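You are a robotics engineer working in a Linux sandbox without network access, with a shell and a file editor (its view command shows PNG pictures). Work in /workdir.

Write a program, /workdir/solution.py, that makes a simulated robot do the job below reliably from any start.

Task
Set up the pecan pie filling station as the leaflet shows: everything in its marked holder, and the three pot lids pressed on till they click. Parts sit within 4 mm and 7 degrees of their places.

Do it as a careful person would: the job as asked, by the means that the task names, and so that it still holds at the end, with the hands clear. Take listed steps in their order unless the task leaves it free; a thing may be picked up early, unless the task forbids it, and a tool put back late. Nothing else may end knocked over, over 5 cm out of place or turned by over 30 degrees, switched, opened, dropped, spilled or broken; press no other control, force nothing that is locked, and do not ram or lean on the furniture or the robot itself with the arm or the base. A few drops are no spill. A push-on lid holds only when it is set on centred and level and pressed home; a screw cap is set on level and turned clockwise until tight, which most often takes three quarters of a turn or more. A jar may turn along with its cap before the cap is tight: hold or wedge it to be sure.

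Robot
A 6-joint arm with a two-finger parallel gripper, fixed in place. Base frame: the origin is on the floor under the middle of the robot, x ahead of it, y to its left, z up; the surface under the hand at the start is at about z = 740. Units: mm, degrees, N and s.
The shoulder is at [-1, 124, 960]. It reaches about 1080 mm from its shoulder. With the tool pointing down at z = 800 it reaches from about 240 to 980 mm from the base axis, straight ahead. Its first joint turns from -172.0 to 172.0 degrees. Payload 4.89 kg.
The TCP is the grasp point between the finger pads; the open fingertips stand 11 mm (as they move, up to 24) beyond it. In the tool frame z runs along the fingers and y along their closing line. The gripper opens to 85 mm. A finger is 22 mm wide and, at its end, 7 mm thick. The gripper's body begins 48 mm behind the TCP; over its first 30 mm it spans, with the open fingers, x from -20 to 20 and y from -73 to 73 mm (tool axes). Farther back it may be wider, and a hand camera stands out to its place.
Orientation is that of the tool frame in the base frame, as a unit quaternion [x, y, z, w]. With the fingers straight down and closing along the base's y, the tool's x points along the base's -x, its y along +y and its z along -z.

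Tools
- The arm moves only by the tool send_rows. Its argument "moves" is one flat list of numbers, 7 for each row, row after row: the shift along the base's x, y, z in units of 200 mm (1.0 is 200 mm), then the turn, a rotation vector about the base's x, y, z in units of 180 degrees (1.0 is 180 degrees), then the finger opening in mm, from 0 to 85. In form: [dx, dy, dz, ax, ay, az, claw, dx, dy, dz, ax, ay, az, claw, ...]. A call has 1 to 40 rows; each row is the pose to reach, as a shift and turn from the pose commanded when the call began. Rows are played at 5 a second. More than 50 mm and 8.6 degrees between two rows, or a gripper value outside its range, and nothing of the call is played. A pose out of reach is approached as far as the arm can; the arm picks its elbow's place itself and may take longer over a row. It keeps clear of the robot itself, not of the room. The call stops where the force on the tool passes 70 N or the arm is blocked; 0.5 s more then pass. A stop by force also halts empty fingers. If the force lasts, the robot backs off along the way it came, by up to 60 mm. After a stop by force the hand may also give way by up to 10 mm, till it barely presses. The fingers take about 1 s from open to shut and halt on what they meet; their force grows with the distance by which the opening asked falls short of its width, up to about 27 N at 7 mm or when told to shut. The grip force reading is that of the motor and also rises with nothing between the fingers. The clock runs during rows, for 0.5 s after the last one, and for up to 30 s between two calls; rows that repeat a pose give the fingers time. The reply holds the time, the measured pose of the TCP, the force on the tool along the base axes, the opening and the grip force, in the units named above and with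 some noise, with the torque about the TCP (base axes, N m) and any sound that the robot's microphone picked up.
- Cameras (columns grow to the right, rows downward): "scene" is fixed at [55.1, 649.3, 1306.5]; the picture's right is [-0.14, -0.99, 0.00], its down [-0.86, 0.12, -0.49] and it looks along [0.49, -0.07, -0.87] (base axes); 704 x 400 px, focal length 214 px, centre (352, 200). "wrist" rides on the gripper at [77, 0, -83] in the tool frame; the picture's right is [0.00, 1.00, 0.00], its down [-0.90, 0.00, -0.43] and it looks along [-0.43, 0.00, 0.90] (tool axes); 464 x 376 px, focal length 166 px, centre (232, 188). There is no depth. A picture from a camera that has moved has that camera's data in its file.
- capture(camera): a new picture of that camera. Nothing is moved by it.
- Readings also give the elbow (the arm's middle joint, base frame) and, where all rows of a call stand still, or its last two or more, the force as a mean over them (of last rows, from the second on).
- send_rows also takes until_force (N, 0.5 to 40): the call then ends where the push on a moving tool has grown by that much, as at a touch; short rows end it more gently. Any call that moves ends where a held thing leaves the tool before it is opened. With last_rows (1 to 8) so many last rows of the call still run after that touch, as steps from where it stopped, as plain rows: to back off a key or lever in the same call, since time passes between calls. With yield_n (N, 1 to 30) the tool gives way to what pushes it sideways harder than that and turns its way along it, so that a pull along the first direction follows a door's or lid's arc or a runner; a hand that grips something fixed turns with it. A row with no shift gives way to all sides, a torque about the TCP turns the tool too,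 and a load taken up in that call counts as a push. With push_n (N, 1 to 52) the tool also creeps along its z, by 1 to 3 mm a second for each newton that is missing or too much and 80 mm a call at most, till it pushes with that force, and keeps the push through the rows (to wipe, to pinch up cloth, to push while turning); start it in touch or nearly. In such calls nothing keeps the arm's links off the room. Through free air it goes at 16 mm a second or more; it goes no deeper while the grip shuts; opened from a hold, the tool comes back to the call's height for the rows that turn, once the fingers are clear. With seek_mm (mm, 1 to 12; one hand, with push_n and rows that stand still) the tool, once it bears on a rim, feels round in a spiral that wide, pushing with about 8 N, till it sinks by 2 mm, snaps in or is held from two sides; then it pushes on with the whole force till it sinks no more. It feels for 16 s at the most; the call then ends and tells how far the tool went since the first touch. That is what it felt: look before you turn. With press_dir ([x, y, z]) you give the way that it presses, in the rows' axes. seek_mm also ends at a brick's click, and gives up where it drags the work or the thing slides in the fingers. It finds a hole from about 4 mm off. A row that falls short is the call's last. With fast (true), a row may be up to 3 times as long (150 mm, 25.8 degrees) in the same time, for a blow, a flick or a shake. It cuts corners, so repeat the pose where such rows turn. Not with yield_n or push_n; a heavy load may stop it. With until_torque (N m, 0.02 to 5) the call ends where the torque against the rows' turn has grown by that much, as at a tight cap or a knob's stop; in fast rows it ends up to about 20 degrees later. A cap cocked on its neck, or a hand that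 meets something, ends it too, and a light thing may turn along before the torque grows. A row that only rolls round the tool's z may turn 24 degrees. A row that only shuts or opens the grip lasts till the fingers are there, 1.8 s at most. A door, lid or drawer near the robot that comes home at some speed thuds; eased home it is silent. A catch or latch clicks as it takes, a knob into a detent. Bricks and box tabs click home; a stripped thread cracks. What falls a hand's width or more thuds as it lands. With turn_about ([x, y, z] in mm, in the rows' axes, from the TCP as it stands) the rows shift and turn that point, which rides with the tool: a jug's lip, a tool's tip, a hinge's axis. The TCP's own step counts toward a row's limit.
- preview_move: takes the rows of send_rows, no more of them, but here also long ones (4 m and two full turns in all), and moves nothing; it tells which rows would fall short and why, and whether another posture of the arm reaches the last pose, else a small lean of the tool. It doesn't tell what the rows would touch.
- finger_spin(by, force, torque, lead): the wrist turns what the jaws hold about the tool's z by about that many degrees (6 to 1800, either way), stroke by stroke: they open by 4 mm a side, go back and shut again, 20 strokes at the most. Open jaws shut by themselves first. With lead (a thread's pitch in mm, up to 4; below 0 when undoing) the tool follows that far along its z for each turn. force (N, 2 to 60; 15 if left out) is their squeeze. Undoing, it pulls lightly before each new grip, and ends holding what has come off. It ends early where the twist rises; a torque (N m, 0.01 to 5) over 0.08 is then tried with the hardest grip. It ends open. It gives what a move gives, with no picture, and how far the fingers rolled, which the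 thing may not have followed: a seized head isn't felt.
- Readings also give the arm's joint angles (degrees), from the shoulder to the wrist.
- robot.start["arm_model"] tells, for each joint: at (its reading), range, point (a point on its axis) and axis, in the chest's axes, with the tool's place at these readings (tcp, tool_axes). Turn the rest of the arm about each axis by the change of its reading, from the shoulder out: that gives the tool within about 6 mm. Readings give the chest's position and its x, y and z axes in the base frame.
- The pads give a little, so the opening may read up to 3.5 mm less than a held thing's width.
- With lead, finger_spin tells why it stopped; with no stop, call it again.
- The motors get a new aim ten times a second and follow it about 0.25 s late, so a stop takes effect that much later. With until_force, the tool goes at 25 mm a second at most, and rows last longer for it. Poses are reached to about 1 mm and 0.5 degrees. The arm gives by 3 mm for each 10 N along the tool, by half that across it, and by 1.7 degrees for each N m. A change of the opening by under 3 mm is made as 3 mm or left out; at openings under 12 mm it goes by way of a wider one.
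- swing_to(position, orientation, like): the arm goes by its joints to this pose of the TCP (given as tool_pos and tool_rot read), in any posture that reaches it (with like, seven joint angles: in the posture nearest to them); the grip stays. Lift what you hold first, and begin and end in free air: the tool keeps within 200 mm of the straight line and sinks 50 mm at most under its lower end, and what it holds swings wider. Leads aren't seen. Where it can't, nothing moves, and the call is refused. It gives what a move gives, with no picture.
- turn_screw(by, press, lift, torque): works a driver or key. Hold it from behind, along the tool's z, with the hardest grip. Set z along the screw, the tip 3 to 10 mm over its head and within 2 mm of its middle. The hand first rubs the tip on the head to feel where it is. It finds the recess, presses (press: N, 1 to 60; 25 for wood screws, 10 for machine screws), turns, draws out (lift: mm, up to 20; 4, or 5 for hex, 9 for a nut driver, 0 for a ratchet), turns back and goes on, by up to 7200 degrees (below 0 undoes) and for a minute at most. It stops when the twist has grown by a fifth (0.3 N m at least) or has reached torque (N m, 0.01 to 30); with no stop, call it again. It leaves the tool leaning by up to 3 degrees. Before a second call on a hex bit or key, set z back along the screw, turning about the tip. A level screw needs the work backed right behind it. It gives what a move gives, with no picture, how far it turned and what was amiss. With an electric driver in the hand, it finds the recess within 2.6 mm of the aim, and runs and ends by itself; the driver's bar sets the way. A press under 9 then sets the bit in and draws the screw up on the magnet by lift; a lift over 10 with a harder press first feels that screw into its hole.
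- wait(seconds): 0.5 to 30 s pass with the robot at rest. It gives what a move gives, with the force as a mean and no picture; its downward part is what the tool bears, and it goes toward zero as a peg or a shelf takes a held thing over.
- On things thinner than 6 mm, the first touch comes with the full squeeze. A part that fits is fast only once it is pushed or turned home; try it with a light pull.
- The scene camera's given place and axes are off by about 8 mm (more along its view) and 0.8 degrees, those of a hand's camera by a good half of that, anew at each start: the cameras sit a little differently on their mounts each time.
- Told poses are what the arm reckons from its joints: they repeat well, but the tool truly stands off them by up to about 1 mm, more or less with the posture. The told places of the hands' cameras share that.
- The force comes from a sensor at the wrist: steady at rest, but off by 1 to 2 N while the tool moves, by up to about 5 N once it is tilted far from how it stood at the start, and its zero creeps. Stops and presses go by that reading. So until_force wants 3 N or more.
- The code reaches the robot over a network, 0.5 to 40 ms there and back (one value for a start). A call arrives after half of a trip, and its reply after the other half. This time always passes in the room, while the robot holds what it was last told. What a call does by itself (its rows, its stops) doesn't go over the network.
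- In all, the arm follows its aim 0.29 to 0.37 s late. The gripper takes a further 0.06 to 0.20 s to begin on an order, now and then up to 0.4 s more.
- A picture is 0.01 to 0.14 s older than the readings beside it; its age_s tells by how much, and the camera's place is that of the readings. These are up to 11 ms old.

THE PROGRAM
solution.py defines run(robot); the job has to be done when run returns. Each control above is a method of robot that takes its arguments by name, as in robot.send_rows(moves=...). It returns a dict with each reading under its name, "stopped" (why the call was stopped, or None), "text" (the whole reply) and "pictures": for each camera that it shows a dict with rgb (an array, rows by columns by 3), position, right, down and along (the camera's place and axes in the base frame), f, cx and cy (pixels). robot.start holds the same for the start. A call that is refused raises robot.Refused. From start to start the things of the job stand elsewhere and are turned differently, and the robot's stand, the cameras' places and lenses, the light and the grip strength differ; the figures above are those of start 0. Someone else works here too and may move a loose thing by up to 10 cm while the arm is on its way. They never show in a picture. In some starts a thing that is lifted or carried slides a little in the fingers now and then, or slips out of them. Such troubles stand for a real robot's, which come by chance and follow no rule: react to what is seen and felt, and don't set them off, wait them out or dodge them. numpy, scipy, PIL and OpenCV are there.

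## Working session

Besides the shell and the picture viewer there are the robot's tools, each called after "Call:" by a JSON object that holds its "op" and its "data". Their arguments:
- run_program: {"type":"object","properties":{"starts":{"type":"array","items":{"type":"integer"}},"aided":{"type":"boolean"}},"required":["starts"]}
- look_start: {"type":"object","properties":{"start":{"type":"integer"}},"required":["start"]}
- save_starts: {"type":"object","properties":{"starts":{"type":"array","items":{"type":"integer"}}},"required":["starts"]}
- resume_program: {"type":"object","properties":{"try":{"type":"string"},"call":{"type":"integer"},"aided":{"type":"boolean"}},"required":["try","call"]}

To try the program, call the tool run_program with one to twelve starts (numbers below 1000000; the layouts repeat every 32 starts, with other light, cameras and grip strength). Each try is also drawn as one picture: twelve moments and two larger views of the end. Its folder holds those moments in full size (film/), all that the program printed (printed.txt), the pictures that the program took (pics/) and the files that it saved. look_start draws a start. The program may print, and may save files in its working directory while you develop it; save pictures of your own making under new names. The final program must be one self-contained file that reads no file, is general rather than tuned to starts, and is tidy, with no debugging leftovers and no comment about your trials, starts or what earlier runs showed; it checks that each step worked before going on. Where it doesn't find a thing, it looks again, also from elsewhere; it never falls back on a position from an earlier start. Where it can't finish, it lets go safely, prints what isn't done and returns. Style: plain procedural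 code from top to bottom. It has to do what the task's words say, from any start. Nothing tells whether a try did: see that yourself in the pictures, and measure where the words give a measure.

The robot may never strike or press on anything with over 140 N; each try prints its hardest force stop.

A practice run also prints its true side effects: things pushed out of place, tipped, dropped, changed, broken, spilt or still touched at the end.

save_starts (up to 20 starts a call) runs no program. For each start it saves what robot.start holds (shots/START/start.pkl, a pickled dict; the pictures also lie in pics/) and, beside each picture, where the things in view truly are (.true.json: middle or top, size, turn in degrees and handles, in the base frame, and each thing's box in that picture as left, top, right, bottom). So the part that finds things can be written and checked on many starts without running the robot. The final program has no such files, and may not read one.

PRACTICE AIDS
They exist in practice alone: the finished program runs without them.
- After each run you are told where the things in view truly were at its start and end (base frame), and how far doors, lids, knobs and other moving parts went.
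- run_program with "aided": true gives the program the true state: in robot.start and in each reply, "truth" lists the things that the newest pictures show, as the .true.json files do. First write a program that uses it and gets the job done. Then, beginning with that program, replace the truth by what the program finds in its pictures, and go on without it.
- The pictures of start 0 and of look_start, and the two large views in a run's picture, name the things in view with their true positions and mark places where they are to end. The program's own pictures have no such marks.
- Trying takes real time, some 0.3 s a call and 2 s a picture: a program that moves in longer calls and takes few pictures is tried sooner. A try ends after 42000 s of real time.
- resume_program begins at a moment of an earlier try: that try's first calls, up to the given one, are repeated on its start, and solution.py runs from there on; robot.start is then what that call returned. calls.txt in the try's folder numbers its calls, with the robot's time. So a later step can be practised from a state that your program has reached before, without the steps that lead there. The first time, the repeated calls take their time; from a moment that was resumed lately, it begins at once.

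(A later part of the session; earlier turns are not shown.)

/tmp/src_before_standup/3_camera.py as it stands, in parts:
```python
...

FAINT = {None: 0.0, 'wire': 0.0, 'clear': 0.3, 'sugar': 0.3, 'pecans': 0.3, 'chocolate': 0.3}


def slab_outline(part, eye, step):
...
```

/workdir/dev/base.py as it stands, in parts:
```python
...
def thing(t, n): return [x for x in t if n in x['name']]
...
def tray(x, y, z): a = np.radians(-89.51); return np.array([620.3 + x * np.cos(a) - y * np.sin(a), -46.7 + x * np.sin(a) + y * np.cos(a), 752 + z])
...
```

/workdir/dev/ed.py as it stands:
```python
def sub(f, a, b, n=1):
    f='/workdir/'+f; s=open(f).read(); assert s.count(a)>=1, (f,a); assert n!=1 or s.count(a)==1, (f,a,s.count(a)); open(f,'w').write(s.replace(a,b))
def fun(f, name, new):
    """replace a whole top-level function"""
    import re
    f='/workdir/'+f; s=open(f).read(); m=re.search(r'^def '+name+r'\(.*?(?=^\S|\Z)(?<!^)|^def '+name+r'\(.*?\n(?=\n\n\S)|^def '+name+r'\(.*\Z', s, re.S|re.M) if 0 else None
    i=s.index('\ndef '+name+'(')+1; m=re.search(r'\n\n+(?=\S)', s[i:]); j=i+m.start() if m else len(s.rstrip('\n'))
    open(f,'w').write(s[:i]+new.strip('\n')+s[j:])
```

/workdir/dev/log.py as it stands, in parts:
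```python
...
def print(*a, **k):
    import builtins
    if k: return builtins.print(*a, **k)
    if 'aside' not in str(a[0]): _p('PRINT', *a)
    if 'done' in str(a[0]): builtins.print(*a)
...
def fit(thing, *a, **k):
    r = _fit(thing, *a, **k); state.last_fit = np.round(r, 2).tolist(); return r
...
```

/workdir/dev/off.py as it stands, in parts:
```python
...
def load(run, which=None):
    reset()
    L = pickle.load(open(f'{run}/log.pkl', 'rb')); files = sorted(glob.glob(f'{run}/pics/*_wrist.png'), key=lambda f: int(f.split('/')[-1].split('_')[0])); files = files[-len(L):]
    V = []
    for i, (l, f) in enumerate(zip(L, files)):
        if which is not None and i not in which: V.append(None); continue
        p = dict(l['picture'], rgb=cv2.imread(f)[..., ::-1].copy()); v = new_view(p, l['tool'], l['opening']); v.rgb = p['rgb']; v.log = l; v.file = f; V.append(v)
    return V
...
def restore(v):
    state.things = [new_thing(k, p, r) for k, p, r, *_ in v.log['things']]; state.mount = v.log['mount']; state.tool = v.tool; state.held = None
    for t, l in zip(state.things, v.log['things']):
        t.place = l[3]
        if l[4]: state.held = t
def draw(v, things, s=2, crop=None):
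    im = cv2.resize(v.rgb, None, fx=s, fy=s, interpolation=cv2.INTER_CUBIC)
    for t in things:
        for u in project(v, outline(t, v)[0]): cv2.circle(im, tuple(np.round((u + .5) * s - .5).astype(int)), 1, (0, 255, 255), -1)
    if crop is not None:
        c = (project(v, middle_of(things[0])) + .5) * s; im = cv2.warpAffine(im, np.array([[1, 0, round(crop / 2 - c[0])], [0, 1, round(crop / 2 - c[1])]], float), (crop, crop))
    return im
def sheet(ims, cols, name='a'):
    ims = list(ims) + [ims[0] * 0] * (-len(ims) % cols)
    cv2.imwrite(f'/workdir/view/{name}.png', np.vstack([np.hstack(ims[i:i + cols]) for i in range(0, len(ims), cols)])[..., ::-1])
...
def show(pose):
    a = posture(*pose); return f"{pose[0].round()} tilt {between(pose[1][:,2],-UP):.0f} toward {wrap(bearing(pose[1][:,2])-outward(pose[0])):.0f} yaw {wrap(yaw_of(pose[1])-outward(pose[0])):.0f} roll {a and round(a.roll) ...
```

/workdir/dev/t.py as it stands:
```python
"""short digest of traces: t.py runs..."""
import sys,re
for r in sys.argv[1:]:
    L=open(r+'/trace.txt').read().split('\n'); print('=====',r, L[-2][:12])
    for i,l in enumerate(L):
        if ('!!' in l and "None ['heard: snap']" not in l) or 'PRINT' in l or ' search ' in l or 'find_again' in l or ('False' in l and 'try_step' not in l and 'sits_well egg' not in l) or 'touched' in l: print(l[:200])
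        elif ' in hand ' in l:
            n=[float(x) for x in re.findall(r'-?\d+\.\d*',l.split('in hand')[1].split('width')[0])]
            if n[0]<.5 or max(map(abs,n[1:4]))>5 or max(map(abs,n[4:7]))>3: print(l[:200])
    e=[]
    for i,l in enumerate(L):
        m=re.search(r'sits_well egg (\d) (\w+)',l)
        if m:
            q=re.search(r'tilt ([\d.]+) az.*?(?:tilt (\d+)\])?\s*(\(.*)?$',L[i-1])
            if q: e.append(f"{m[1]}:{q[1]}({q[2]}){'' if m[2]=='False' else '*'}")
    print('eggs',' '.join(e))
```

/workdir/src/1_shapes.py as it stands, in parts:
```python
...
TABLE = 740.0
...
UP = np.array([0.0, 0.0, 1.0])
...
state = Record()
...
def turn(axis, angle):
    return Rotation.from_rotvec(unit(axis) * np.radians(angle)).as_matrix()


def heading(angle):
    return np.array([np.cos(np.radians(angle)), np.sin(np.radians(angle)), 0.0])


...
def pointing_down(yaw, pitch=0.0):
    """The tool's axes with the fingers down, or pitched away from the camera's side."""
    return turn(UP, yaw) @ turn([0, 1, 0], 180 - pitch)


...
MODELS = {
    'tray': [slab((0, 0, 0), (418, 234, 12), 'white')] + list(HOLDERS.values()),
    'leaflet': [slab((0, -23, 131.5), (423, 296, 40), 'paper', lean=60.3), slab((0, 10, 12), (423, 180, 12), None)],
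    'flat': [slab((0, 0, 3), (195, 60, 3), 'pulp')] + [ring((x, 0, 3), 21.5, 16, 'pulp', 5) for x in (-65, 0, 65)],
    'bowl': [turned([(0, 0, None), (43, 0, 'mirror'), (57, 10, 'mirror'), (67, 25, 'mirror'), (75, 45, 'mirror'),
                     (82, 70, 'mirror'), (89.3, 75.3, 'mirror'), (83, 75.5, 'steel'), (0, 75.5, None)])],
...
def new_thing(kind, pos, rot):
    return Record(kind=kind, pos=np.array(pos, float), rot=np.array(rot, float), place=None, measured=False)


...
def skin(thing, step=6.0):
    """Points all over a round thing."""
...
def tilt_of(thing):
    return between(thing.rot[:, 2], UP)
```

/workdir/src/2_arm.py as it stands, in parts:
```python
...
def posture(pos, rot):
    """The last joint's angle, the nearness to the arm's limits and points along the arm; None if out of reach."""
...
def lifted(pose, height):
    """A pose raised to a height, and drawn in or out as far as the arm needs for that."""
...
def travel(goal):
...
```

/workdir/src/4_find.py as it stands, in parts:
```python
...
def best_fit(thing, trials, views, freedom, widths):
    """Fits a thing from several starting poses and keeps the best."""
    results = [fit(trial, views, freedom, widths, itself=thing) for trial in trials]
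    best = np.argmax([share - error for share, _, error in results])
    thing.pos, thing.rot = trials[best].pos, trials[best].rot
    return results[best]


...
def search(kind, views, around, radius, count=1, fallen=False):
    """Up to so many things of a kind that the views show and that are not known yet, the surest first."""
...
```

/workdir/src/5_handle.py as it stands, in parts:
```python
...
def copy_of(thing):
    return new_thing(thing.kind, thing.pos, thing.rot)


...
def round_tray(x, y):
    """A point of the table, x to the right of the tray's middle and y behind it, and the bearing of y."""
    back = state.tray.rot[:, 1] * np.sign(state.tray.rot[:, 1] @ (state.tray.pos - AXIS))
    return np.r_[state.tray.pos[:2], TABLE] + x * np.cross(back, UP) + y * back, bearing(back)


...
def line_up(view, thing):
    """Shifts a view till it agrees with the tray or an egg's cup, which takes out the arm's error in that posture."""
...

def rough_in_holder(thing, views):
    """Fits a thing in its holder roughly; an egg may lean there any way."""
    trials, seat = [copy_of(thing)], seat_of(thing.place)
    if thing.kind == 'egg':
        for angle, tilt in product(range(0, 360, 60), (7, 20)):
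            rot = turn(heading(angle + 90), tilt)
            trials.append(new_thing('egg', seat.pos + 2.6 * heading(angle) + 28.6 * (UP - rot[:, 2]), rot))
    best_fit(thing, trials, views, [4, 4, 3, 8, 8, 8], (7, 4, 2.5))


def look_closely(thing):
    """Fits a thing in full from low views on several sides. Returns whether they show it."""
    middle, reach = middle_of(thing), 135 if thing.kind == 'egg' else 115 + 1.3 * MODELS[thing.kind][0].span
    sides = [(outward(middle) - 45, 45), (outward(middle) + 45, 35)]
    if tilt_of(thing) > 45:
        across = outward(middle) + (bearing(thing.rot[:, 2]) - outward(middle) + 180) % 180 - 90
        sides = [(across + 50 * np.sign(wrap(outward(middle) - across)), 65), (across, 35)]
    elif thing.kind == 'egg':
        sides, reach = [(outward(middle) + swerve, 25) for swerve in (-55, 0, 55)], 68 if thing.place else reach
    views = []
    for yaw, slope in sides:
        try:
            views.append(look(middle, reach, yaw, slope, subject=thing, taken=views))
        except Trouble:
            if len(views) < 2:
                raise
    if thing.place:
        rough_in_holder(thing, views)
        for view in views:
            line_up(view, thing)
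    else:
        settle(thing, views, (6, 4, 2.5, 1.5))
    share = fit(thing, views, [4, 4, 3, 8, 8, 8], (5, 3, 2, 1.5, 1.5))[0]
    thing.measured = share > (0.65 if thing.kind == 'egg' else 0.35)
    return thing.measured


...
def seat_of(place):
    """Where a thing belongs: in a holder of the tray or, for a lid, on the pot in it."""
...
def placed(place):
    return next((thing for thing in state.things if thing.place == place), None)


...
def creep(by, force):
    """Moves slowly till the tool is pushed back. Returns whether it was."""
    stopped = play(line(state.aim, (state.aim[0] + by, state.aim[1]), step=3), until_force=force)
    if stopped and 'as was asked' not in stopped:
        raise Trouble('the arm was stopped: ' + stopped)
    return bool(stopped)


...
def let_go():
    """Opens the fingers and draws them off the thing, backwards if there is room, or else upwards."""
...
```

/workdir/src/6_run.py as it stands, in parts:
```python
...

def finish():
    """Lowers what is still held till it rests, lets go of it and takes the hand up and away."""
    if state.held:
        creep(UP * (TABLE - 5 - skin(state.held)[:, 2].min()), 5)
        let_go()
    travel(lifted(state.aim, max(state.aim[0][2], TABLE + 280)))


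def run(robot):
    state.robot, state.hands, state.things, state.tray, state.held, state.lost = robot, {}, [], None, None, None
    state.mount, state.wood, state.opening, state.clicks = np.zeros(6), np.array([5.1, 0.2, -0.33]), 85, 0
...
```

Call:
{"op": "run_program", "data": {"starts": [25,26,27,28,29,30,31,47], "aided": true}}

```text
start 25: the program ran to its end; ended at 967 s after 687 calls; force stops 0; side effects: none; picture: runs/031_start25/film.png
truly, at the start (base frame, mm): filling station tray middle [449.0, 378.0, 763.0], turned -45.0 degrees; small mixing bowl middle [271.0, 685.0, 778.0], turned -64.0 degrees; brown egg middle [141.0, 369.0, 759.0], turned -60.0 degrees; brown egg middle [133.0, 650.0, 760.0], turned 99.0 degrees; brown egg middle [204.0, 570.0, 760.0], turned 148.0 degrees; sugar pot middle [739.0, 2.0, 782.0], turned -118.0 degrees; pecan pot middle [755.0, 177.0, 782.0], turned 119.0 degrees; chocolate chip pot middle [713.0, 93.0, 782.0], turned -44.0 degrees; corn syrup bottle middle [720.0, -123.0, 807.0], turned -106.0 degrees; bourbon bottle middle [830.0, 266.0, 796.0], turned 81.0 degrees; short whisk middle [363.0, 221.0, 759.0], turned -50.0 degrees; pot lid middle [735.0, 288.0, 747.0], turned -174.0 degrees; pot lid middle [609.0, 21.0, 747.0], turned 133.0 degrees; pot lid middle [660.0, -68.0, 747.0], turned 136.0 degrees
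truly, at the end (base frame, mm): filling station tray middle [449.0, 378.0, 763.0], turned -45.0 degrees; small mixing bowl middle [388.0, 471.0, 789.0], turned -64.0 degrees; brown egg middle [406.0, 312.0, 779.0], turned 111.0 degrees; brown egg middle [462.0, 255.0, 779.0], turned 43.0 degrees; brown egg middle [515.0, 197.0, 779.0], turned 77.0 degrees; sugar pot middle [458.0, 362.0, 793.0], turned -43.0 degrees; pecan pot middle [514.0, 308.0, 793.0], turned 119.0 degrees; chocolate chip pot middle [568.0, 253.0, 793.0], turned -14.0 degrees; corn syrup bottle middle [541.0, 398.0, 818.0], turned -106.0 degrees; bourbon bottle middle [603.0, 334.0, 807.0], turned 80.0 degrees; short whisk middle [260.0, 442.0, 865.0], turned 15.0 degrees; pot lid middle [568.0, 253.0, 834.0], turned -174.0 degrees; pot lid middle [458.0, 362.0, 834.0], turned -152.0 degrees; pot lid middle [514.0, 308.0, 834.0], turned 136.0 degrees; leaflet middle [711.0, 567.0, 873.0], turned -45.0 degrees
done

start 26: the program ran to its end; ended at 1224 s after 847 calls; force stops 0; side effects: none; picture: runs/031_start26/film.png
truly, at the start (base frame, mm): filling station tray middle [506.0, 385.0, 763.0], turned -45.0 degrees; small mixing bowl middle [319.0, 689.0, 778.0], turned -117.0 degrees; brown egg middle [280.0, 406.0, 759.0], turned 130.0 degrees; brown egg middle [138.0, 490.0, 759.0], turned 55.0 degrees; brown egg middle [29.0, 571.0, 760.0], turned -58.0 degrees; sugar pot middle [828.0, -71.0, 782.0], turned -140.0 degrees; pecan pot middle [751.0, 202.0, 782.0], turned -26.0 degrees; chocolate chip pot middle [759.0, 2.0, 782.0], turned -57.0 degrees; corn syrup bottle middle [978.0, 219.0, 807.0], turned 159.0 degrees; bourbon bottle middle [720.0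, 403.0, 796.0], turned 7.0 degrees; short whisk middle [370.0, 262.0, 759.0], turned -43.0 degrees; pot lid middle [632.0, 91.0, 747.0], turned 12.0 degrees; pot lid middle [507.0, 128.0, 747.0], turned 72.0 degrees; pot lid middle [757.0, -135.0, 747.0], turned -153.0 degrees
truly, at the end (base frame, mm): filling station tray middle [506.0, 385.0, 763.0], turned -45.0 degrees; small mixing bowl middle [445.0, 477.0, 789.0], turned -117.0 degrees; brown egg middle [463.0, 318.0, 779.0], turned 109.0 degrees; brown egg middle [516.0, 264.0, 779.0], turned -79.0 degrees; sugar pot middle [516.0, 369.0, 793.0], turned -65.0 degrees; pecan pot middle [570.0, 314.0, 793.0], turned -11.0 degrees; corn syrup bottle middle [596.0, 405.0, 818.0], turned 160.0 degrees; bourbon bottle middle [660.0, 341.0, 807.0], turned 7.0 degrees; short whisk middle [318.0, 448.0, 865.0], turned 15.0 degrees; pot lid middle [516.0, 369.0, 834.0], turned -93.0 degrees; pot lid middle [624.0, 259.0, 834.0], turned 72.0 degrees; pot lid middle [570.0, 314.0, 834.0], turned -168.0 degrees; leaflet middle [780.0, 578.0, 873.0], turned -37.0 degrees; egg flat middle [173.0, 527.0, 749.0], turned -45.0 degrees
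done

start 27: the program ran to its end; ended at 1067 s after 733 calls; force stops 0; side effects: none; picture: runs/031_start27/film.png
truly, at the start (base frame, mm): filling station tray middle [432.0, 375.0, 763.0], turned -48.0 degrees; small mixing bowl middle [293.0, 790.0, 778.0], turned -145.0 degrees; brown egg middle [292.0, 610.0, 759.0], turned 84.0 degrees; brown egg middle [83.0, 511.0, 772.0], turned 134.0 degrees; brown egg middle [-73.0, 650.0, 760.0], turned -68.0 degrees; sugar pot middle [754.0, -4.0, 782.0], turned -63.0 degrees; pecan pot middle [633.0, 152.0, 782.0], turned 145.0 degrees; chocolate chip pot middle [833.0, 72.0, 782.0], turned 63.0 degrees; corn syrup bottle middle [788.0, 166.0, 807.0], turned 179.0 degrees; bourbon bottle middle [517.0, 89.0, 796.0], turned 171.0 degrees; short whisk middle [311.0, 237.0, 759.0], turned -46.0 degrees; pot lid middle [733.0, 250.0, 747.0], turned -81.0 degrees; pot lid middle [675.0, 66.0, 747.0], turned -146.0 degrees; pot lid middle [678.0, -86.0, 747.0], turned -123.0 degrees
truly, at the end (base frame, mm): filling station tray middle [432.0, 375.0, 763.0], turned -48.0 degrees; small mixing bowl middle [375.0, 474.0, 789.0], turned -145.0 degrees; brown egg middle [434.0, 252.0, 779.0], turned -8.0 degrees; brown egg middle [387.0, 309.0, 779.0], turned 137.0 degrees; brown egg middle [490.0, 192.0, 779.0], turned -11.0 degrees; sugar pot middle [442.0, 359.0, 793.0], turned -168.0 degrees; pecan pot middle [493.0, 302.0, 793.0], turned 143.0 degrees; chocolate chip pot middle [545.0, 244.0, 793.0], turned 78.0 degrees; corn syrup bottle middle [525.0, 391.0, 818.0], turned 179.0 degrees; bourbon bottle middle [584.0, 323.0, 807.0], turned 171.0 degrees; short whisk middle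 [248.0, 448.0, 865.0], turned 15.0 degrees; pot lid middle [545.0, 244.0, 834.0], turned -81.0 degrees; pot lid middle [442.0, 359.0, 834.0], turned -71.0 degrees; pot lid middle [493.0, 302.0, 834.0], turned -123.0 degrees
done

start 28: the program ran to its end; ended at 974 s after 723 calls; force stops 0; side effects: none; picture: runs/031_start28/film.png
truly, at the start (base frame, mm): filling station tray middle [655.0, 107.0, 763.0], turned -98.0 degrees; small mixing bowl middle [757.0, 442.0, 778.0], turned 89.0 degrees; brown egg middle [580.0, 445.0, 760.0], turned 168.0 degrees; brown egg middle [432.0, 539.0, 759.0], turned 158.0 degrees; brown egg middle [449.0, 294.0, 760.0], turned 138.0 degrees; sugar pot middle [502.0, -348.0, 782.0], turned 90.0 degrees; pecan pot middle [614.0, -440.0, 782.0], turned -146.0 degrees; chocolate chip pot middle [482.0, -452.0, 782.0], turned -48.0 degrees; corn syrup bottle middle [724.0, -263.0, 807.0], turned 169.0 degrees; bourbon bottle middle [792.0, -157.0, 796.0], turned -147.0 degrees; short whisk middle [443.0, 30.0, 759.0], turned -85.0 degrees; pot lid middle [503.0, -245.0, 747.0], turned -115.0 degrees; pot lid middle [609.0, -175.0, 747.0], turned -104.0 degrees; pot lid middle [612.0, -329.0, 747.0], turned -78.0 degrees
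truly, at the end (base frame, mm): filling station tray middle [655.0, 107.0, 763.0], turned -98.0 degrees; small mixing bowl middle [693.0, 213.0, 789.0], turned 88.0 degrees; brown egg middle [564.0, 23.0, 779.0], turned 135.0 degrees; brown egg middle [574.0, 103.0, 779.0], turned 67.0 degrees; brown egg middle [553.0, -54.0, 779.0], turned 105.0 degrees; sugar pot middle [647.0, 89.0, 793.0], turned 120.0 degrees; pecan pot middle [637.0, 14.0, 793.0], turned -146.0 degrees; chocolate chip pot middle [626.0, -63.0, 793.0], turned -48.0 degrees; corn syrup bottle middle [725.0, 47.0, 818.0], turned 169.0 degrees; bourbon bottle middle [712.0, -43.0, 807.0], turned -147.0 degrees; short whisk middle [593.0, 296.0, 865.0], turned -30.0 degrees; pot lid middle [647.0, 89.0, 834.0], turned -55.0 degrees; pot lid middle [637.0, 14.0, 834.0], turned -118.0 degrees; pot lid middle [626.0, -63.0, 834.0], turned -78.0 degrees; leaflet middle [959.0, 174.0, 873.0], turned -91.0 degrees; egg flat middle [495.0, 450.0, 749.0], turned -90.0 degrees
done

start 29: the program ran to its end; ended at 968 s after 698 calls; force stops 0; side effects: none; picture: runs/031_start29/film.png
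truly, at the start (base frame, mm): filling station tray middle [343.0, 484.0, 763.0], turned -45.0 degrees; small mixing bowl middle [190.0, 825.0, 778.0], turned -132.0 degrees; brown egg middle [-37.0, 803.0, 759.0], turned 114.0 degrees; brown egg middle [45.0, 472.0, 759.0], turned -62.0 degrees; brown egg middle [-93.0, 616.0, 760.0], turned 12.0 degrees; sugar pot middle [684.0, 9.0, 782.0], turned 122.0 degrees; pecan pot middle [499.0, 258.0, 782.0], turned 58.0 degrees; chocolate chip pot middle [723.0, 222.0, 782.0], turned 156.0 degrees; corn syrup bottle middle [660.0, 327.0, 807.0], turned 130.0 degrees; bourbon bottle middle [512.0, 132.0, 796.0], turned -65.0 degrees; short whisk middle [280.0, 318.0, 759.0], turned -45.0 degrees; pot lid middle [606.0, 174.0, 747.0], turned 10.0 degrees; pot lid middle [430.0, 173.0, 747.0], turned 129.0 degrees; pot lid middle [574.0, 65.0, 747.0], turned 1.0 degrees; egg flat middle [-4.0, 633.0, 749.0], turned -45.0 degrees
truly, at the end (base frame, mm): filling station tray middle [343.0, 484.0, 763.0], turned -45.0 degrees; small mixing bowl middle [281.0, 579.0, 789.0], turned -132.0 degrees; brown egg middle [405.0, 306.0, 779.0], turned -8.0 degrees; brown egg middle [355.0, 358.0, 779.0], turned 86.0 degrees; brown egg middle [301.0, 417.0, 779.0], turned 57.0 degrees; sugar pot middle [353.0, 468.0, 793.0], turned -176.0 degrees; pecan pot middle [407.0, 414.0, 793.0], turned 58.0 degrees; chocolate chip pot middle [462.0, 359.0, 793.0], turned 171.0 degrees; corn syrup bottle middle [433.0, 504.0, 818.0], turned 130.0 degrees; bourbon bottle middle [497.0, 441.0, 807.0], turned -65.0 degrees; short whisk middle [155.0, 548.0, 865.0], turned 30.0 degrees; pot lid middle [407.0, 414.0, 834.0], turned 15.0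 degrees; pot lid middle [353.0, 468.0, 834.0], turned -173.0 degrees; pot lid middle [462.0, 359.0, 834.0], turned 3.0 degrees
done

start 30: the program ran to its end; ended at 1248 s after 886 calls; force stops 0; side effects: none; picture: runs/031_start30/film.png
truly, at the start (base frame, mm): filling station tray middle [544.0, 559.0, 763.0], turned -50.0 degrees; small mixing bowl middle [333.0, 863.0, 778.0], turned 12.0 degrees; brown egg middle [71.0, 713.0, 760.0], turned -146.0 degrees; brown egg middle [172.0, 840.0, 759.0], turned 101.0 degrees; brown egg middle [90.0, 750.0, 759.0], turned 60.0 degrees; sugar pot middle [784.0, 249.0, 782.0], turned 131.0 degrees; pecan pot middle [963.0, 363.0, 782.0], turned 6.0 degrees; chocolate chip pot middle [887.0, 224.0, 782.0], turned 95.0 degrees; corn syrup bottle middle [672.0, 265.0, 807.0], turned 49.0 degrees; bourbon bottle middle [618.0, 152.0, 796.0], turned -12.0 degrees; short whisk middle [426.0, 380.0, 759.0], turned -41.0 degrees; pot lid middle [549.0, 227.0, 747.0], turned -154.0 degrees; pot lid middle [851.0, 94.0, 747.0], turned 167.0 degrees; pot lid middle [797.0, 369.0, 747.0], turned 80.0 degrees
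truly, at the end (base frame, mm): filling station tray middle [544.0, 560.0, 763.0], turned -50.0 degrees; small mixing bowl middle [490.0, 659.0, 789.0], turned 12.0 degrees; brown egg middle [497.0, 494.0, 779.0], turned 62.0 degrees; sugar pot middle [551.0, 543.0, 793.0], turned -169.0 degrees; corn syrup bottle middle [635.0, 572.0, 818.0], turned 49.0 degrees; bourbon bottle middle [694.0, 503.0, 807.0], turned -12.0 degrees; short whisk middle [362.0, 637.0, 865.0], turned 16.0 degrees; pot lid middle [551.0, 543.0, 834.0], turned -79.0 degrees; pot lid middle [603.0, 484.0, 834.0], turned 163.0 degrees; pot lid middle [652.0, 426.0, 834.0], turned 80.0 degrees; leaflet middle [774.0, 709.0, 873.0], turned -43.0 degrees
done

start 31: the program ran to its end; ended at 1130 s after 794 calls; force stops 0; side effects: none; picture: runs/031_start31/film.png
truly, at the start (base frame, mm): filling station tray middle [500.0, 437.0, 763.0], turned -45.0 degrees; small mixing bowl middle [229.0, 777.0, 778.0], turned 83.0 degrees; brown egg middle [55.0, 760.0, 759.0], turned 168.0 degrees; brown egg middle [213.0, 389.0, 759.0], turned 4.0 degrees; brown egg middle [114.0, 700.0, 760.0], turned -47.0 degrees; sugar pot middle [809.0, 98.0, 782.0], turned 115.0 degrees; pecan pot middle [808.0, 341.0, 782.0], turned 91.0 degrees; chocolate chip pot middle [661.0, 188.0, 782.0], turned -137.0 degrees; corn syrup bottle middle [742.0, 5.0, 807.0], turned 93.0 degrees; bourbon bottle middle [916.0, 266.0, 796.0], turned 90.0 degrees; short whisk middle [349.0, 320.0, 759.0], turned -37.0 degrees; pot lid middle [517.0, 168.0, 747.0], turned 137.0 degrees; pot lid middle [599.0, 90.0, 747.0], turned -163.0 degrees; pot lid middle [654.0, -35.0, 747.0], turned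 -36.0 degrees
truly, at the end (base frame, mm): filling station tray middle [500.0, 437.0, 763.0], turned -45.0 degrees; small mixing bowl middle [439.0, 530.0, 789.0], turned 86.0 degrees; brown egg middle [563.0, 261.0, 779.0], turned -51.0 degrees; brown egg middle [456.0, 365.0, 779.0], turned 109.0 degrees; brown egg middle [508.0, 315.0, 779.0], turned 131.0 degrees; sugar pot middle [510.0, 421.0, 793.0], turned 131.0 degrees; pecan pot middle [563.0, 366.0, 793.0], turned 111.0 degrees; chocolate chip pot middle [617.0, 311.0, 793.0], turned -122.0 degrees; corn syrup bottle middle [590.0, 457.0, 818.0], turned 93.0 degrees; bourbon bottle middle [653.0, 392.0, 807.0], turned 89.0 degrees; short whisk middle [311.0, 501.0, 865.0], turned 9.0 degrees; pot lid middle [617.0, 311.0, 834.0], turned 137.0 degrees; pot lid middle [510.0, 421.0, 834.0], turned -88.0 degrees; pot lid middle [563.0, 366.0, 834.0], turned -36.0 degrees; leaflet middle [701.0, 664.0, 873.0], turned -44.0 degrees
done

start 47: the program ran to its end; ended at 1216 s after 825 calls; force stops 0; side effects: none; picture: runs/031_start47/film.png
truly, at the start (base frame, mm): filling station tray middle [521.0, 504.0, 763.0], turned 135.0 degrees; small mixing bowl middle [311.0, 780.0, 778.0], turned 141.0 degrees; brown egg middle [386.0, 406.0, 759.0], turned 44.0 degrees; brown egg middle [5.0, 699.0, 759.0], turned -114.0 degrees; brown egg middle [169.0, 673.0, 759.0], turned -61.0 degrees; sugar pot middle [917.0, 42.0, 782.0], turned 131.0 degrees; pecan pot middle [557.0, 163.0, 782.0], turned 73.0 degrees; chocolate chip pot middle [951.0, 336.0, 782.0], turned 71.0 degrees; corn syrup bottle middle [797.0, 336.0, 807.0], turned -16.0 degrees; bourbon bottle middle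 [644.0, 218.0, 796.0], turned 154.0 degrees; short whisk middle [433.0, 282.0, 759.0], turned -34.0 degrees; pot lid middle [796.0, -74.0, 747.0], turned -36.0 degrees; pot lid middle [767.0, 183.0, 747.0], turned 158.0 degrees; pot lid middle [795.0, 86.0, 747.0], turned 135.0 degrees
truly, at the end (base frame, mm): filling station tray middle [521.0, 504.0, 763.0], turned 135.0 degrees; small mixing bowl middle [585.0, 411.0, 789.0], turned 144.0 degrees; brown egg middle [509.0, 625.0, 779.0], turned -94.0 degrees; brown egg middle [453.0, 680.0, 779.0], turned -92.0 degrees; brown egg middle [567.0, 572.0, 779.0], turned 58.0 degrees; sugar pot middle [512.0, 520.0, 793.0], turned 175.0 degrees; pecan pot middle [457.0, 575.0, 793.0], turned 102.0 degrees; chocolate chip pot middle [403.0, 627.0, 793.0], turned -35.0 degrees; corn syrup bottle middle [430.0, 483.0, 818.0], turned -16.0 degrees; bourbon bottle middle [366.0, 547.0, 807.0], turned 154.0 degrees; short whisk middle [710.0, 442.0, 865.0], turned 120.0 degrees; pot lid middle [403.0, 627.0, 834.0], turned -36.0 degrees; pot lid middle [512.0, 520.0, 834.0], turned -156.0 degrees; pot lid middle [457.0, 575.0, 834.0], turned 135.0 degrees; leaflet middle [736.0, 687.0, 873.0], turned -44.0 degrees
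done
```

```bash
cd /workdir && python3 dev/t.py runs/031_* | cut -c1-260
```

```text
===== runs/031_start25  966.6 c514 
 803.5 c421 !! stopped in row 1: the held thing left the tool; the commanded pose is now the measured one [] [459.  363.7 864.8] [0.2, 0.6, 2.7] 23.6
 966.6 c514 PRINT done
eggs 3:7.2(8) 3:6.4(6) 3:5.5(6) 3:4.3(5) 3:5.1(6) 3:4.0(5)* 2:6.2(6) 2:2.3(2)* 1:9.2(9) 1:8.1(8) 1:4.0(4)* 3:4.4(5)* 2:2.6(2)* 1:3.9(4)* 3:3.6(5)* 2:4.3(3)* 1:4.9(4)*
===== runs/031_start26 1224.0 c634 
  83.3 c32 v12 in hand 0.60 foot [-1.6  5.2 -0. ] turn [-3.4 -0.7 -0. ] width 4.8 tilt 3.6 [true-me [ 0.6 -2.1 -1.9] tilt 4]
1224.0 c634 PRINT done
eggs 3:11.4(11) 3:4.9(5) 3:4.9(5) 3:5.2(5) 3:4.2(4)* 2:7.4(8) 2:4.9(6) 2:4.7(5) 2:4.0(4)* 1:6.4(7) 1:9.8(10) 1:3.9(4) 1:5.1(5) 1:4.2(4) 1:4.6(5) 1:5.9(6) 1:3.7(4)* 3:4.0(4)* 2:3.7(5)* 1:3.7(4)* 3:4.4(4)* 2:4.9(5)* 1:4.6(4)*
===== runs/031_start27 1066.7 c541 
  29.5 c15 v6 search flat [(0.18, [74.0, 518.0, 742.0], 0)] (7s)
  94.5 c32 v12 in hand 0.70 foot [ 3.6 -4.8 -0.3] turn [ 3.2  1.1 -0.4] width 3.2 tilt 3.3 [true-me [ 0.1  2.9 -2.1] tilt 4]
 935.0 c471 !! stopped in row 3: the held thing left the tool; the commanded pose is now the measured one [] [491.8 301.3 867.7] [0.5, -0.6, -0.6] 24.4
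 971.7 c493 !! stopped in row 2: the held thing left the tool; the commanded pose is now the measured one [] [543.6 243.8 867.6] [0.1, -0.3, -0.3] 20.0
1066.7 c541 PRINT done
eggs 3:10.7(11) 3:4.4(5) 3:4.7(5)* 2:9.1(9) 2:3.9(4) 2:4.5(4)* 1:7.1(7) 1:3.9(4) 1:8.6(10) 1:6.1(7) 1:8.0(9) 1:3.4(4)* 3:5.3(5)* 2:5.4(5)* 1:3.5(4)* 3:5.1(6)* 2:4.8(5)* 1:4.9(5)*
===== runs/031_start28  973.5 c544 
 668.9 c369 v95 still_there sugar False [0.01, 111.39, 0.57] [true-me [-49.1   9.    0. ] tilt 0] 
 668.9 c369 v95 grasp sugar False score 53 beta 0 tilt 0 open 69 width 69.2 grip 0.1 
 682.0 c377 v98 search sugar [(0.39, [453.0, -338.0, 782.0], 0)] 
 682.0 c377 v98 find_again sugar 
 818.9 c452 !! stopped in row 2: the held thing left the tool; the commanded pose is now the measured one [] [646.8  89.7 867.7] [0.1, 0.5, 0.3] 23.7
 973.5 c544 PRINT done
eggs 3:5.8(6) 3:7.0(7) 3:5.4(6) 3:3.6(4)* 2:6.2(7) 2:4.0(4) 2:5.3(6) 2:3.1(4)* 1:5.6(5) 1:4.3(4) 1:5.4(5) 1:4.4(4) 1:3.5(3)* 3:4.4(5)* 2:3.2(4)* 1:3.5(3)* 3:5.3(5)* 2:4.8(4)* 1:3.4(3)*
===== runs/031_start29  967.6 c512 
 823.0 c430 v103 still_there lid False [0.02, 110.59, 0.49] [true-me [-23.3 -46.7   0. ] tilt 0] 
 823.0 c430 v103 grasp lid False score 57 beta 0 tilt 0 open 73 width 73.6 grip 0.1 
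 837.1 c438 v106 search lid [(0.94, [553.0, 20.0, 747.0], 0)] 
 837.1 c438 v106 find_again lid 
 967.6 c512 PRINT done
eggs 3:7.8(9) 3:5.2(5) 3:3.6(4)* 2:11.9(12) 2:5.4(6) 2:8.5(8) 2:3.6(4) 2:3.7(4) 2:2.8(4)* 1:9.3(9) 1:2.7(3)* 3:4.1(4)* 2:3.5(4)* 1:2.7(3)* 3:3.9(4)* 2:4.4(5)* 1:3.5(3)*
===== runs/031_start30 1248.1 c663 
 965.2 c505 v123 still_there pecans False [0.02, 114.32, 0.57] [true-me [ 99.6 -11.8   0. ] tilt 0] 
 965.2 c505 v123 grasp pecans False score 50 beta 15 tilt 15 open 69 width 69.2 grip 0.1 
 974.1 c513 v126 search pecans [(0.54, [1062.0, 350.0, 782.0], 0)] 
 974.1 c513 v126 find_again pecans 
 993.5 c522 v128 in hand 0.89 foot [12.9  0.6 22.6] turn [-0.  -4.3  0.1] width 53.6 tilt 4.8 [true-me [-0.   0.6 -0.4] tilt 4]
1248.1 c663 PRINT done
eggs 3:5.3(6) 3:6.3(7) 3:5.5(6) 3:3.1(4)* 2:7.2(7) 2:6.2(6) 2:6.1(7) 2:3.5(4) 2:4.1(5) 2:4.5(4) 2:9.7(9) 2:8.3(9) 2:4.2(5)* 1:9.5(9) 1:4.3(4) 1:7.1(7) 1:3.7(4)* 3:3.6(4)* 2:4.2(5)* 1:3.8(4)* 3:4.5(5)* 2:4.5(5)* 1:4.8(4)*
===== runs/031_start31 1130.3 c594 
  85.8 c32 v12 in hand 0.78 foot [0.8 5.4 5.6] turn [-3.   1.2 -0.5] width 4.5 tilt 3.6 [true-me [ 1.6 -1.6 -0.3] tilt 4]
 810.7 c417 v107 still_there sugar False [0.03, 113.65, 0.45] [true-me [21.8 60.7  0. ] tilt 0] 
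 810.7 c417 v107 grasp sugar False score 52 beta 0 tilt 0 open 69 width 69.2 grip 0.1 
 824.0 c425 v110 search sugar [(0.46, [832.0, 161.0, 782.0], 0)] 
 824.0 c425 v110 find_again sugar 
1130.3 c594 PRINT done
eggs 3:5.2(6) 3:4.3(5) 3:3.7(4)* 2:6.9(7) 2:5.0(5) 2:3.8(4)* 1:5.2(5) 1:9.0(8) 1:5.2(5) 1:5.1(5) 1:5.3(5) 1:4.5(4) 1:4.7(5) 1:4.2(4)* 3:4.4(5)* 2:4.0(4)* 1:4.2(4)* 3:5.6(5)* 2:4.9(4)* 1:4.7(4)*
===== runs/031_start47 1216.0 c614 
1216.0 c614 PRINT done
eggs 3:4.9(5) 3:4.7(4)* 2:7.8(8) 2:8.2(9) 2:6.0(7) 2:5.5(6) 2:4.4(5) 2:2.7(2)* 1:6.0(6) 1:3.6(4) 1:5.0(5) 1:8.5(9) 1:5.6(6) 1:4.5(5) 1:4.3(5)* 3:6.1(6) 2:2.3(2)* 1:2.1(5)* 3:4.9(6)* 3:5.2(6)* 2:2.5(2)* 1:2.2(5)* 3:6.2(6)* 2:2.0(2)* 1:4.4(5)*
```

```bash
cd /workdir && grep -E "look_closely egg|sits_well egg" runs/031_start47/trace.txt | tail -26 | grep look_closely | cut -c1-150; python3 - <<'E'
import glob,re,numpy as np
d=[]
for r in sorted(glob.glob('/workdir/runs/027_*')+glob.glob('/workdir/runs/031_*')):
    T=open(r+'/trace.txt').read().split('\n')
    e=[(float(q[1]),int(q[2])) for a,b in zip(T,T[1:]) if 'sits_well egg' in b for q in [re.search(r'tilt ([\d.]+) az.*tilt (\d+)\]',a)] if q]
    x=np.array([t-m for m,t in e if m<8]); print(r[-7:],len(x),x.mean().round(2),x.std().round(2),x.max().round(1),end=' | '); d+=list(x)
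print(np.mean(d),np.std(d))
E
```

```text
 615.7 c309 v75 look_closely egg [0.99, 511.67, 0.16] [566.  571.  779.2] tilt 5.6 az -58 [true-me [ 0.   0.  -0.2] tilt 6] 
 651.0 c330 v79 look_closely egg [0.99, 514.67, 0.16] [566.  571.3 779.3] tilt 4.5 az -49 [true-me [-0.  -0.3 -0.3] tilt 5] 
 683.6 c347 v83 look_closely egg [0.97, 518.95, 0.17] [567.4 572.5 779.3] tilt 4.3 az -16 [true-me [-0.4 -0.5 -0.3] tilt 5] 
 702.0 c359 v88 look_closely egg [0.99, 566.67, 0.16] [453.8 679.7 779.1] tilt 6.1 az -138 [true-me [-0.8  0.3 -0.1] tilt 6] 
 712.4 c365 v91 look_closely egg [0.99, 545.57, 0.15] [509.3 625.4 779.4] tilt 2.3 az -98 [true-me [-0.3 -0.4 -0.4] tilt 2] 
 724.4 c371 v94 look_closely egg [0.84, 580.35, 0.22] [567.2 572.5 779.1] tilt 2.1 az -39 [true-me [-0.2 -0.5 -0.1] tilt 5] 
 754.8 c388 v98 look_closely egg [1.0, 566.96, 0.13] [453.7 680.  779.2] tilt 4.9 az -143 [true-me [-0.7 -0.  -0.2] tilt 6] 
 773.8 c400 v103 look_closely egg [0.99, 569.79, 0.14] [453.7 680.  779.1] tilt 5.2 az -144 [true-me [-0.7  0.  -0.1] tilt 6] 
 784.5 c406 v106 look_closely egg [0.99, 544.46, 0.16] [509.3 625.4 779.4] tilt 2.5 az -99 [true-me [-0.3 -0.4 -0.4] tilt 2] 
 796.9 c412 v109 look_closely egg [0.86, 574.09, 0.22] [567.2 572.4 779. ] tilt 2.2 az -43 [true-me [-0.2 -0.4 -0. ] tilt 5] 
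1180.2 c601 v146 look_closely egg [0.91, 486.39, 0.22] [453.7 679.6 779.1] tilt 6.2 az -149 [true-me [-0.7  0.4 -0.1] tilt 6] 
1197.3 c607 v149 look_closely egg [0.99, 417.38, 0.15] [509.4 625.4 779.4] tilt 2.0 az -116 [true-me [-0.4 -0.4 -0.4] tilt 2] 
1212.8 c613 v152 look_closely egg [0.98, 433.46, 0.16] [567.4 572.2 779.2] tilt 4.4 az -23 [true-me [-0.4 -0.2 -0.2] tilt 5] 
start13 17 0.11 0.6 1.0 | start14 10 0.43 0.51 1.2 | start16 12 0.32 0.47 1.5 | start17 14 0.14 0.42 1.2 | start18 8 0.06 0.66 1.3 | start21 16 0.1 0.83 1.9 | start22 19 -0.21 0.54 1.2 | start23 19 0.26 0.49 1.5 | start25 15 0.15 0.74 1.4 | start26 21 0.18 0.44 1.3 | start27 14 0.21 0.43 0.9 | start28 19 0.04 0.54 0.9 | start29 14 0.36 0.45 1.2 | start30 20 0.33 0.5 0.9 | start31 19 -0.05 0.45 0.8 | start47 23 0.44 0.89 2.9 | 0.17576923076923073 0.6108548428663346
```

```bash
cd /workdir && cat > /tmp/d.py <<'E'
exec(open('/workdir/dev/off.py').read())
V=load('runs/031_start47',[92,93,94,95,81,82,83,84]); ims=[]
for grp,nx in (((92,93,94),95),((81,82,83),84)):
    restore(V[nx]); state.tray=state.things[0]; e=placed('egg 1')
    for i in grp:
        v=V[i]; line_up(v,e); cup=new_thing('cup', seat_of('egg 1').pos - state.tray.rot @ MODELS['cup'][0].at, state.tray.rot)
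        print(i,(v.pos-v.log['picture']['position']).round(2),show(v.tool))
        ims.append(draw(v,[e,cup],s=3,crop=460))
sheet(ims,3)
E
python3 /tmp/d.py
```

```text
92 [ 0.41 -0.13 -0.18] [603. 569. 842.] tilt 61 toward -52 yaw -53 roll 35
93 [ 0.6   0.52 -0.04] [605. 615. 827.] tilt 52 toward 1 yaw 0 roll -8
94 [-0.65  0.02 -0.4 ] [563. 643. 805.] tilt 31 toward 42 yaw 42 roll -55
81 [ 0.52 -0.31  0.07] [602. 567. 842.] tilt 61 toward -52 yaw -53 roll 35
82 [ 0.67  0.73 -0.15] [604. 614. 828.] tilt 52 toward 0 yaw 0 roll -8
83 [ 0.02  0.53 -0.07] [557. 606. 846.] tilt 41 toward 53 yaw 53 roll -70
```

View /workdir/view/a.png

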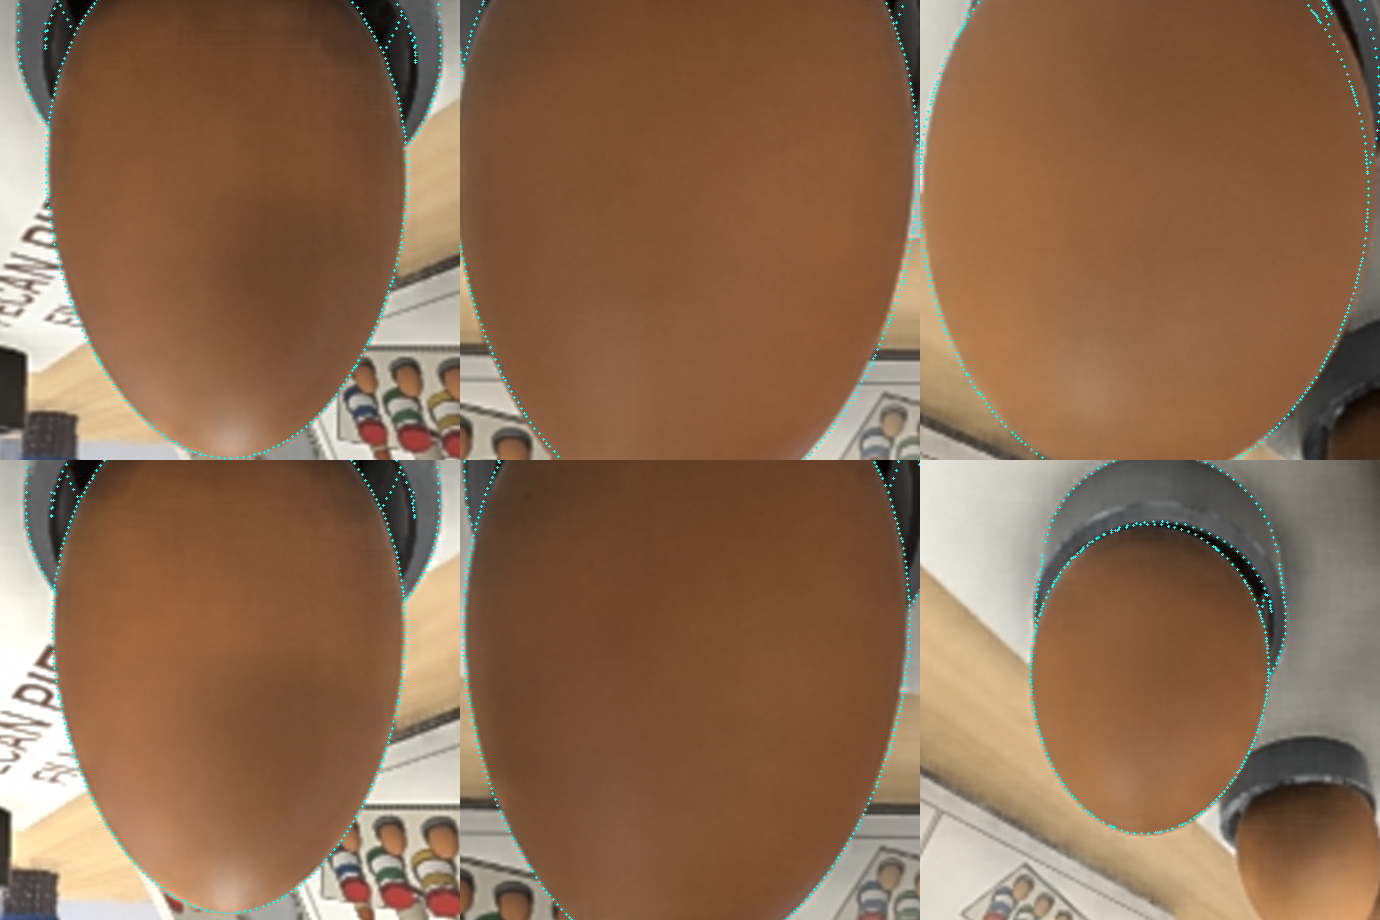

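```bash
cd /workdir && cat > dev/eg7.py <<'E'
"""egg tilt measurement variants against truth"""
exec(open('/workdir/dev/off.py').read())
import re
def relign(v,e,fr):
    t=copy_of(e); fit(t,[v],[fr,fr,fr,0,0,0],(4,2.5,1.5),itself=e); v.pos=v.pos+e.pos-t.pos
rows=[]
for run in sys.argv[2:]:
    L=pickle.load(open(run+'/log.pkl','rb')); T=open(run+'/trace.txt').read().split('\n')
    for a,b in zip(T,T[1:]):
        q=re.search(r' v(\d+) look_closely egg \[([\d.]+).*tilt ([\d.]+) az.*tilt (\d+)\]',a)
        if not q or 'sits_well egg' not in b or int(q[4])>8: continue
        j=int(q[1]); p=re.search(r'egg \d',b)[0]; ids=[i for i in (j-2,j-1,j) if L[i]['opening']<30 and L[i]['tag']=='look<look_closely']
        if j+1>=len(L) or len(ids)<3: continue
        V=load(run,ids); V=[V[i] for i in ids]; restore(Record(log=L[j+1],tool=L[j+1]['tool'])); state.tray=state.things[0]; e=placed(p)
        if e is None: continue
        for v in V: line_up(v,e)
        s0=fit(e,V,[4,4,3,8,8,8],(3,2,1.5,1.5))[0]; row=[int(q[4]),float(q[3]),s0,tilt_of(e)]; p0=e.pos.copy()
        for k in range(4):
            for v in V: relign(v,e,1)
            s=fit(e,V,[4,4,3,8,8,8],(2,1.5,1.5))[0]; row.append(tilt_of(e))
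        rows.append(row+[s,np.hypot(*(e.pos-p0)[:2])])
np.save(f'/tmp/eg7_{sys.argv[1]}.npy',rows)
E
python3 dev/eg7.py a runs/031_* & python3 dev/eg7.py b runs/027_*; wait; python3 - <<'E'
import numpy as np
np.set_printoptions(precision=2,suppress=True,linewidth=200)
r=np.vstack([np.load('/tmp/eg7_a.npy'),np.load('/tmp/eg7_b.npy')]); e=r[:,:1]-r[:,[1,3,4,5,6,7]]
print(len(r),'mean',e.mean(0),'sd',e.std(0),'max',abs(e).max(0),'>1.2',(abs(e)>1.2).sum(0)); print(r[(abs(e).max(1)>1.3)|(r[:,2]<.93)])
E
```

```text
250 mean [0.19 0.18 0.17 0.17 0.17 0.16] sd [0.61 0.61 0.5  0.5  0.5  0.5 ] max [2.9  2.89 1.51 1.46 1.44 1.44] >1.2 [15 12  7  6  6  6]
[[5.   3.6  0.98 3.67 3.98 4.08 4.11 4.08 0.98 0.23]
 [5.   3.7  0.99 3.7  4.09 4.2  4.22 4.23 1.   0.36]
 [5.   2.1  0.86 2.11 3.49 4.22 4.48 4.57 0.99 1.57]
 [6.   4.9  1.   4.88 4.71 4.65 4.64 4.63 1.   0.15]
 [6.   5.2  0.99 5.38 4.81 4.71 4.69 4.68 1.   0.35]
 [5.   2.2  0.87 2.16 3.58 4.36 4.61 4.7  0.99 1.61]
 [6.   4.5  1.   4.45 4.53 4.54 4.56 4.56 1.   0.08]
 [5.   3.7  0.97 3.63 3.64 3.62 3.61 3.61 0.97 0.13]
 [6.   4.1  0.92 4.08 5.42 5.66 5.73 5.75 0.97 0.8 ]
 [4.   5.   0.92 5.05 4.54 4.45 4.4  4.4  0.97 0.42]
 [6.   6.7  0.9  6.68 5.89 5.83 5.84 5.85 0.94 0.73]
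 [5.   5.3  0.88 5.37 4.63 4.61 4.61 4.61 0.95 0.87]
 [3.   3.8  0.83 3.81 2.64 2.62 2.63 2.63 0.95 0.94]
 [6.   4.8  0.98 4.81 4.67 4.64 4.61 4.61 0.96 0.07]
 [3.   2.7  0.93 2.63 2.41 2.31 2.29 2.28 0.97 0.21]
 [5.   3.5  0.99 3.52 4.04 4.1  4.11 4.12 1.   0.29]]
```

```bash
cd /workdir && cat > /tmp/e.py <<'E'
exec(open('/workdir/dev/ed.py').read())
fun('src/5_handle.py','line_up','''
def line_up(view, mark, itself):
    """Shifts a view till it agrees with a mark, which takes out the arm's error in that posture."""
    trial = copy_of(mark)
    fit(trial, [view], [1, 1, 1, 0, 0, 0], (5, 3, 2, 1.5), itself=itself)
    view.pos = view.pos + mark.pos - trial.pos
''')
fun('src/5_handle.py','rough_in_holder','''
def fit_in_holder(thing, views):
    """Fits a thing against the tray; an egg against its cup, where it may lean any way."""
    trials, seat, mark = [copy_of(thing)], seat_of(thing.place), state.tray
    if thing.kind == 'egg':
        mark = new_thing('cup', seat.pos - mark.rot @ MODELS['cup'][0].at, mark.rot)
        for angle, tilt in product(range(0, 360, 60), (7, 20)):
            rot = turn(heading(angle + 90), tilt)
            trials.append(new_thing('egg', seat.pos + 2.6 * heading(angle) + 28.6 * (UP - rot[:, 2]), rot))
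    best_fit(thing, trials, views, ANY_WAY, (7, 4, 2.5))
    for view in views:
        line_up(view, mark, state.tray)
    for _ in range(3 if thing.kind == 'egg' else 0):
        fit(thing, views, ANY_WAY, (5, 3, 2, 1.5))
        for view in views:
            line_up(view, thing, thing)
''')
sub('src/5_handle.py',"""        rough_in_holder(thing, views)
        for view in views:
            line_up(view, thing)
""","""        fit_in_holder(thing, views)
""")
sub('src/5_handle.py',"share = fit(thing, views, [4, 4, 3, 8, 8, 8], (5, 3, 2, 1.5, 1.5))[0]","share = fit(thing, views, ANY_WAY, (5, 3, 2, 1.5, 1.5))[0]")
sub('src/3_camera.py',"'pecans': 0.3, 'chocolate': 0.3}\n","'pecans': 0.3, 'chocolate': 0.3}\nANY_WAY = [4, 4, 3, 8, 8, 8]\n")
fun('src/6_run.py','finish','''
def finish():
    """Lowers what is still held till it rests, lets go of it and parks the hand high above the tray."""
    if state.held:
        creep(UP * (TABLE - 5 - skin(state.held)[:, 2].min()), 5)
        let_go()
    if state.tray:
        front, yaw = round_tray(0, -90)
        travel(lifted((front, pointing_down(yaw)), TABLE + 360))
''')
E
python3 /tmp/e.py; awk 'length>120{print FILENAME":"FNR": "$0}' src/*.py; python3 -m pyflakes --version 2>/dev/null; python3 - <<'E'
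import pickle,glob,numpy as np
c=[];a=[]
for f in glob.glob('/workdir/shots/*/start.pkl'):
    s=pickle.load(open(f,'rb')); c.append(s['chest position']); a.append(np.ravel(s['chest axes']))
print(len(c),np.min(c,0),np.max(c,0),np.ptp(a,axis=0).max())
E
```

```text
src/3_camera.py:58:     along = points[seen, None] + np.minimum(steps, np.linalg.norm(rays, axis=1)[:, None])[..., None] * unit(rays)[:, None]
src/3_camera.py:203:             change = np.linalg.solve(slopes.T @ (slopes * trust[:, None]) + np.eye(12), slopes.T @ (trust * offsets) - gone)
src/4_find.py:56:                 count = 4 if thing.kind == 'egg' else 6 if thing.kind in FIXTURES else 24 if thing.kind == 'bowl' else 12
src/4_find.py:63:     found = {colour: (thing.pos + rows[:, :3] @ thing.rot.T, rows[:, 3:] @ thing.rot.T) for colour, rows in found.items()}
src/4_find.py:69:     found['wood'] = (low + high + edge * (high - low)) / 2 * [1, 1, 0] + TABLE * UP, unit(UP + ways * min(1, (body[:, 2].max() - TABLE) / 80) ** 2)
32 [-2.000e-01 -2.000e-01  9.598e+02] [2.000e-01 2.000e-01 9.602e+02] 0.0004
```

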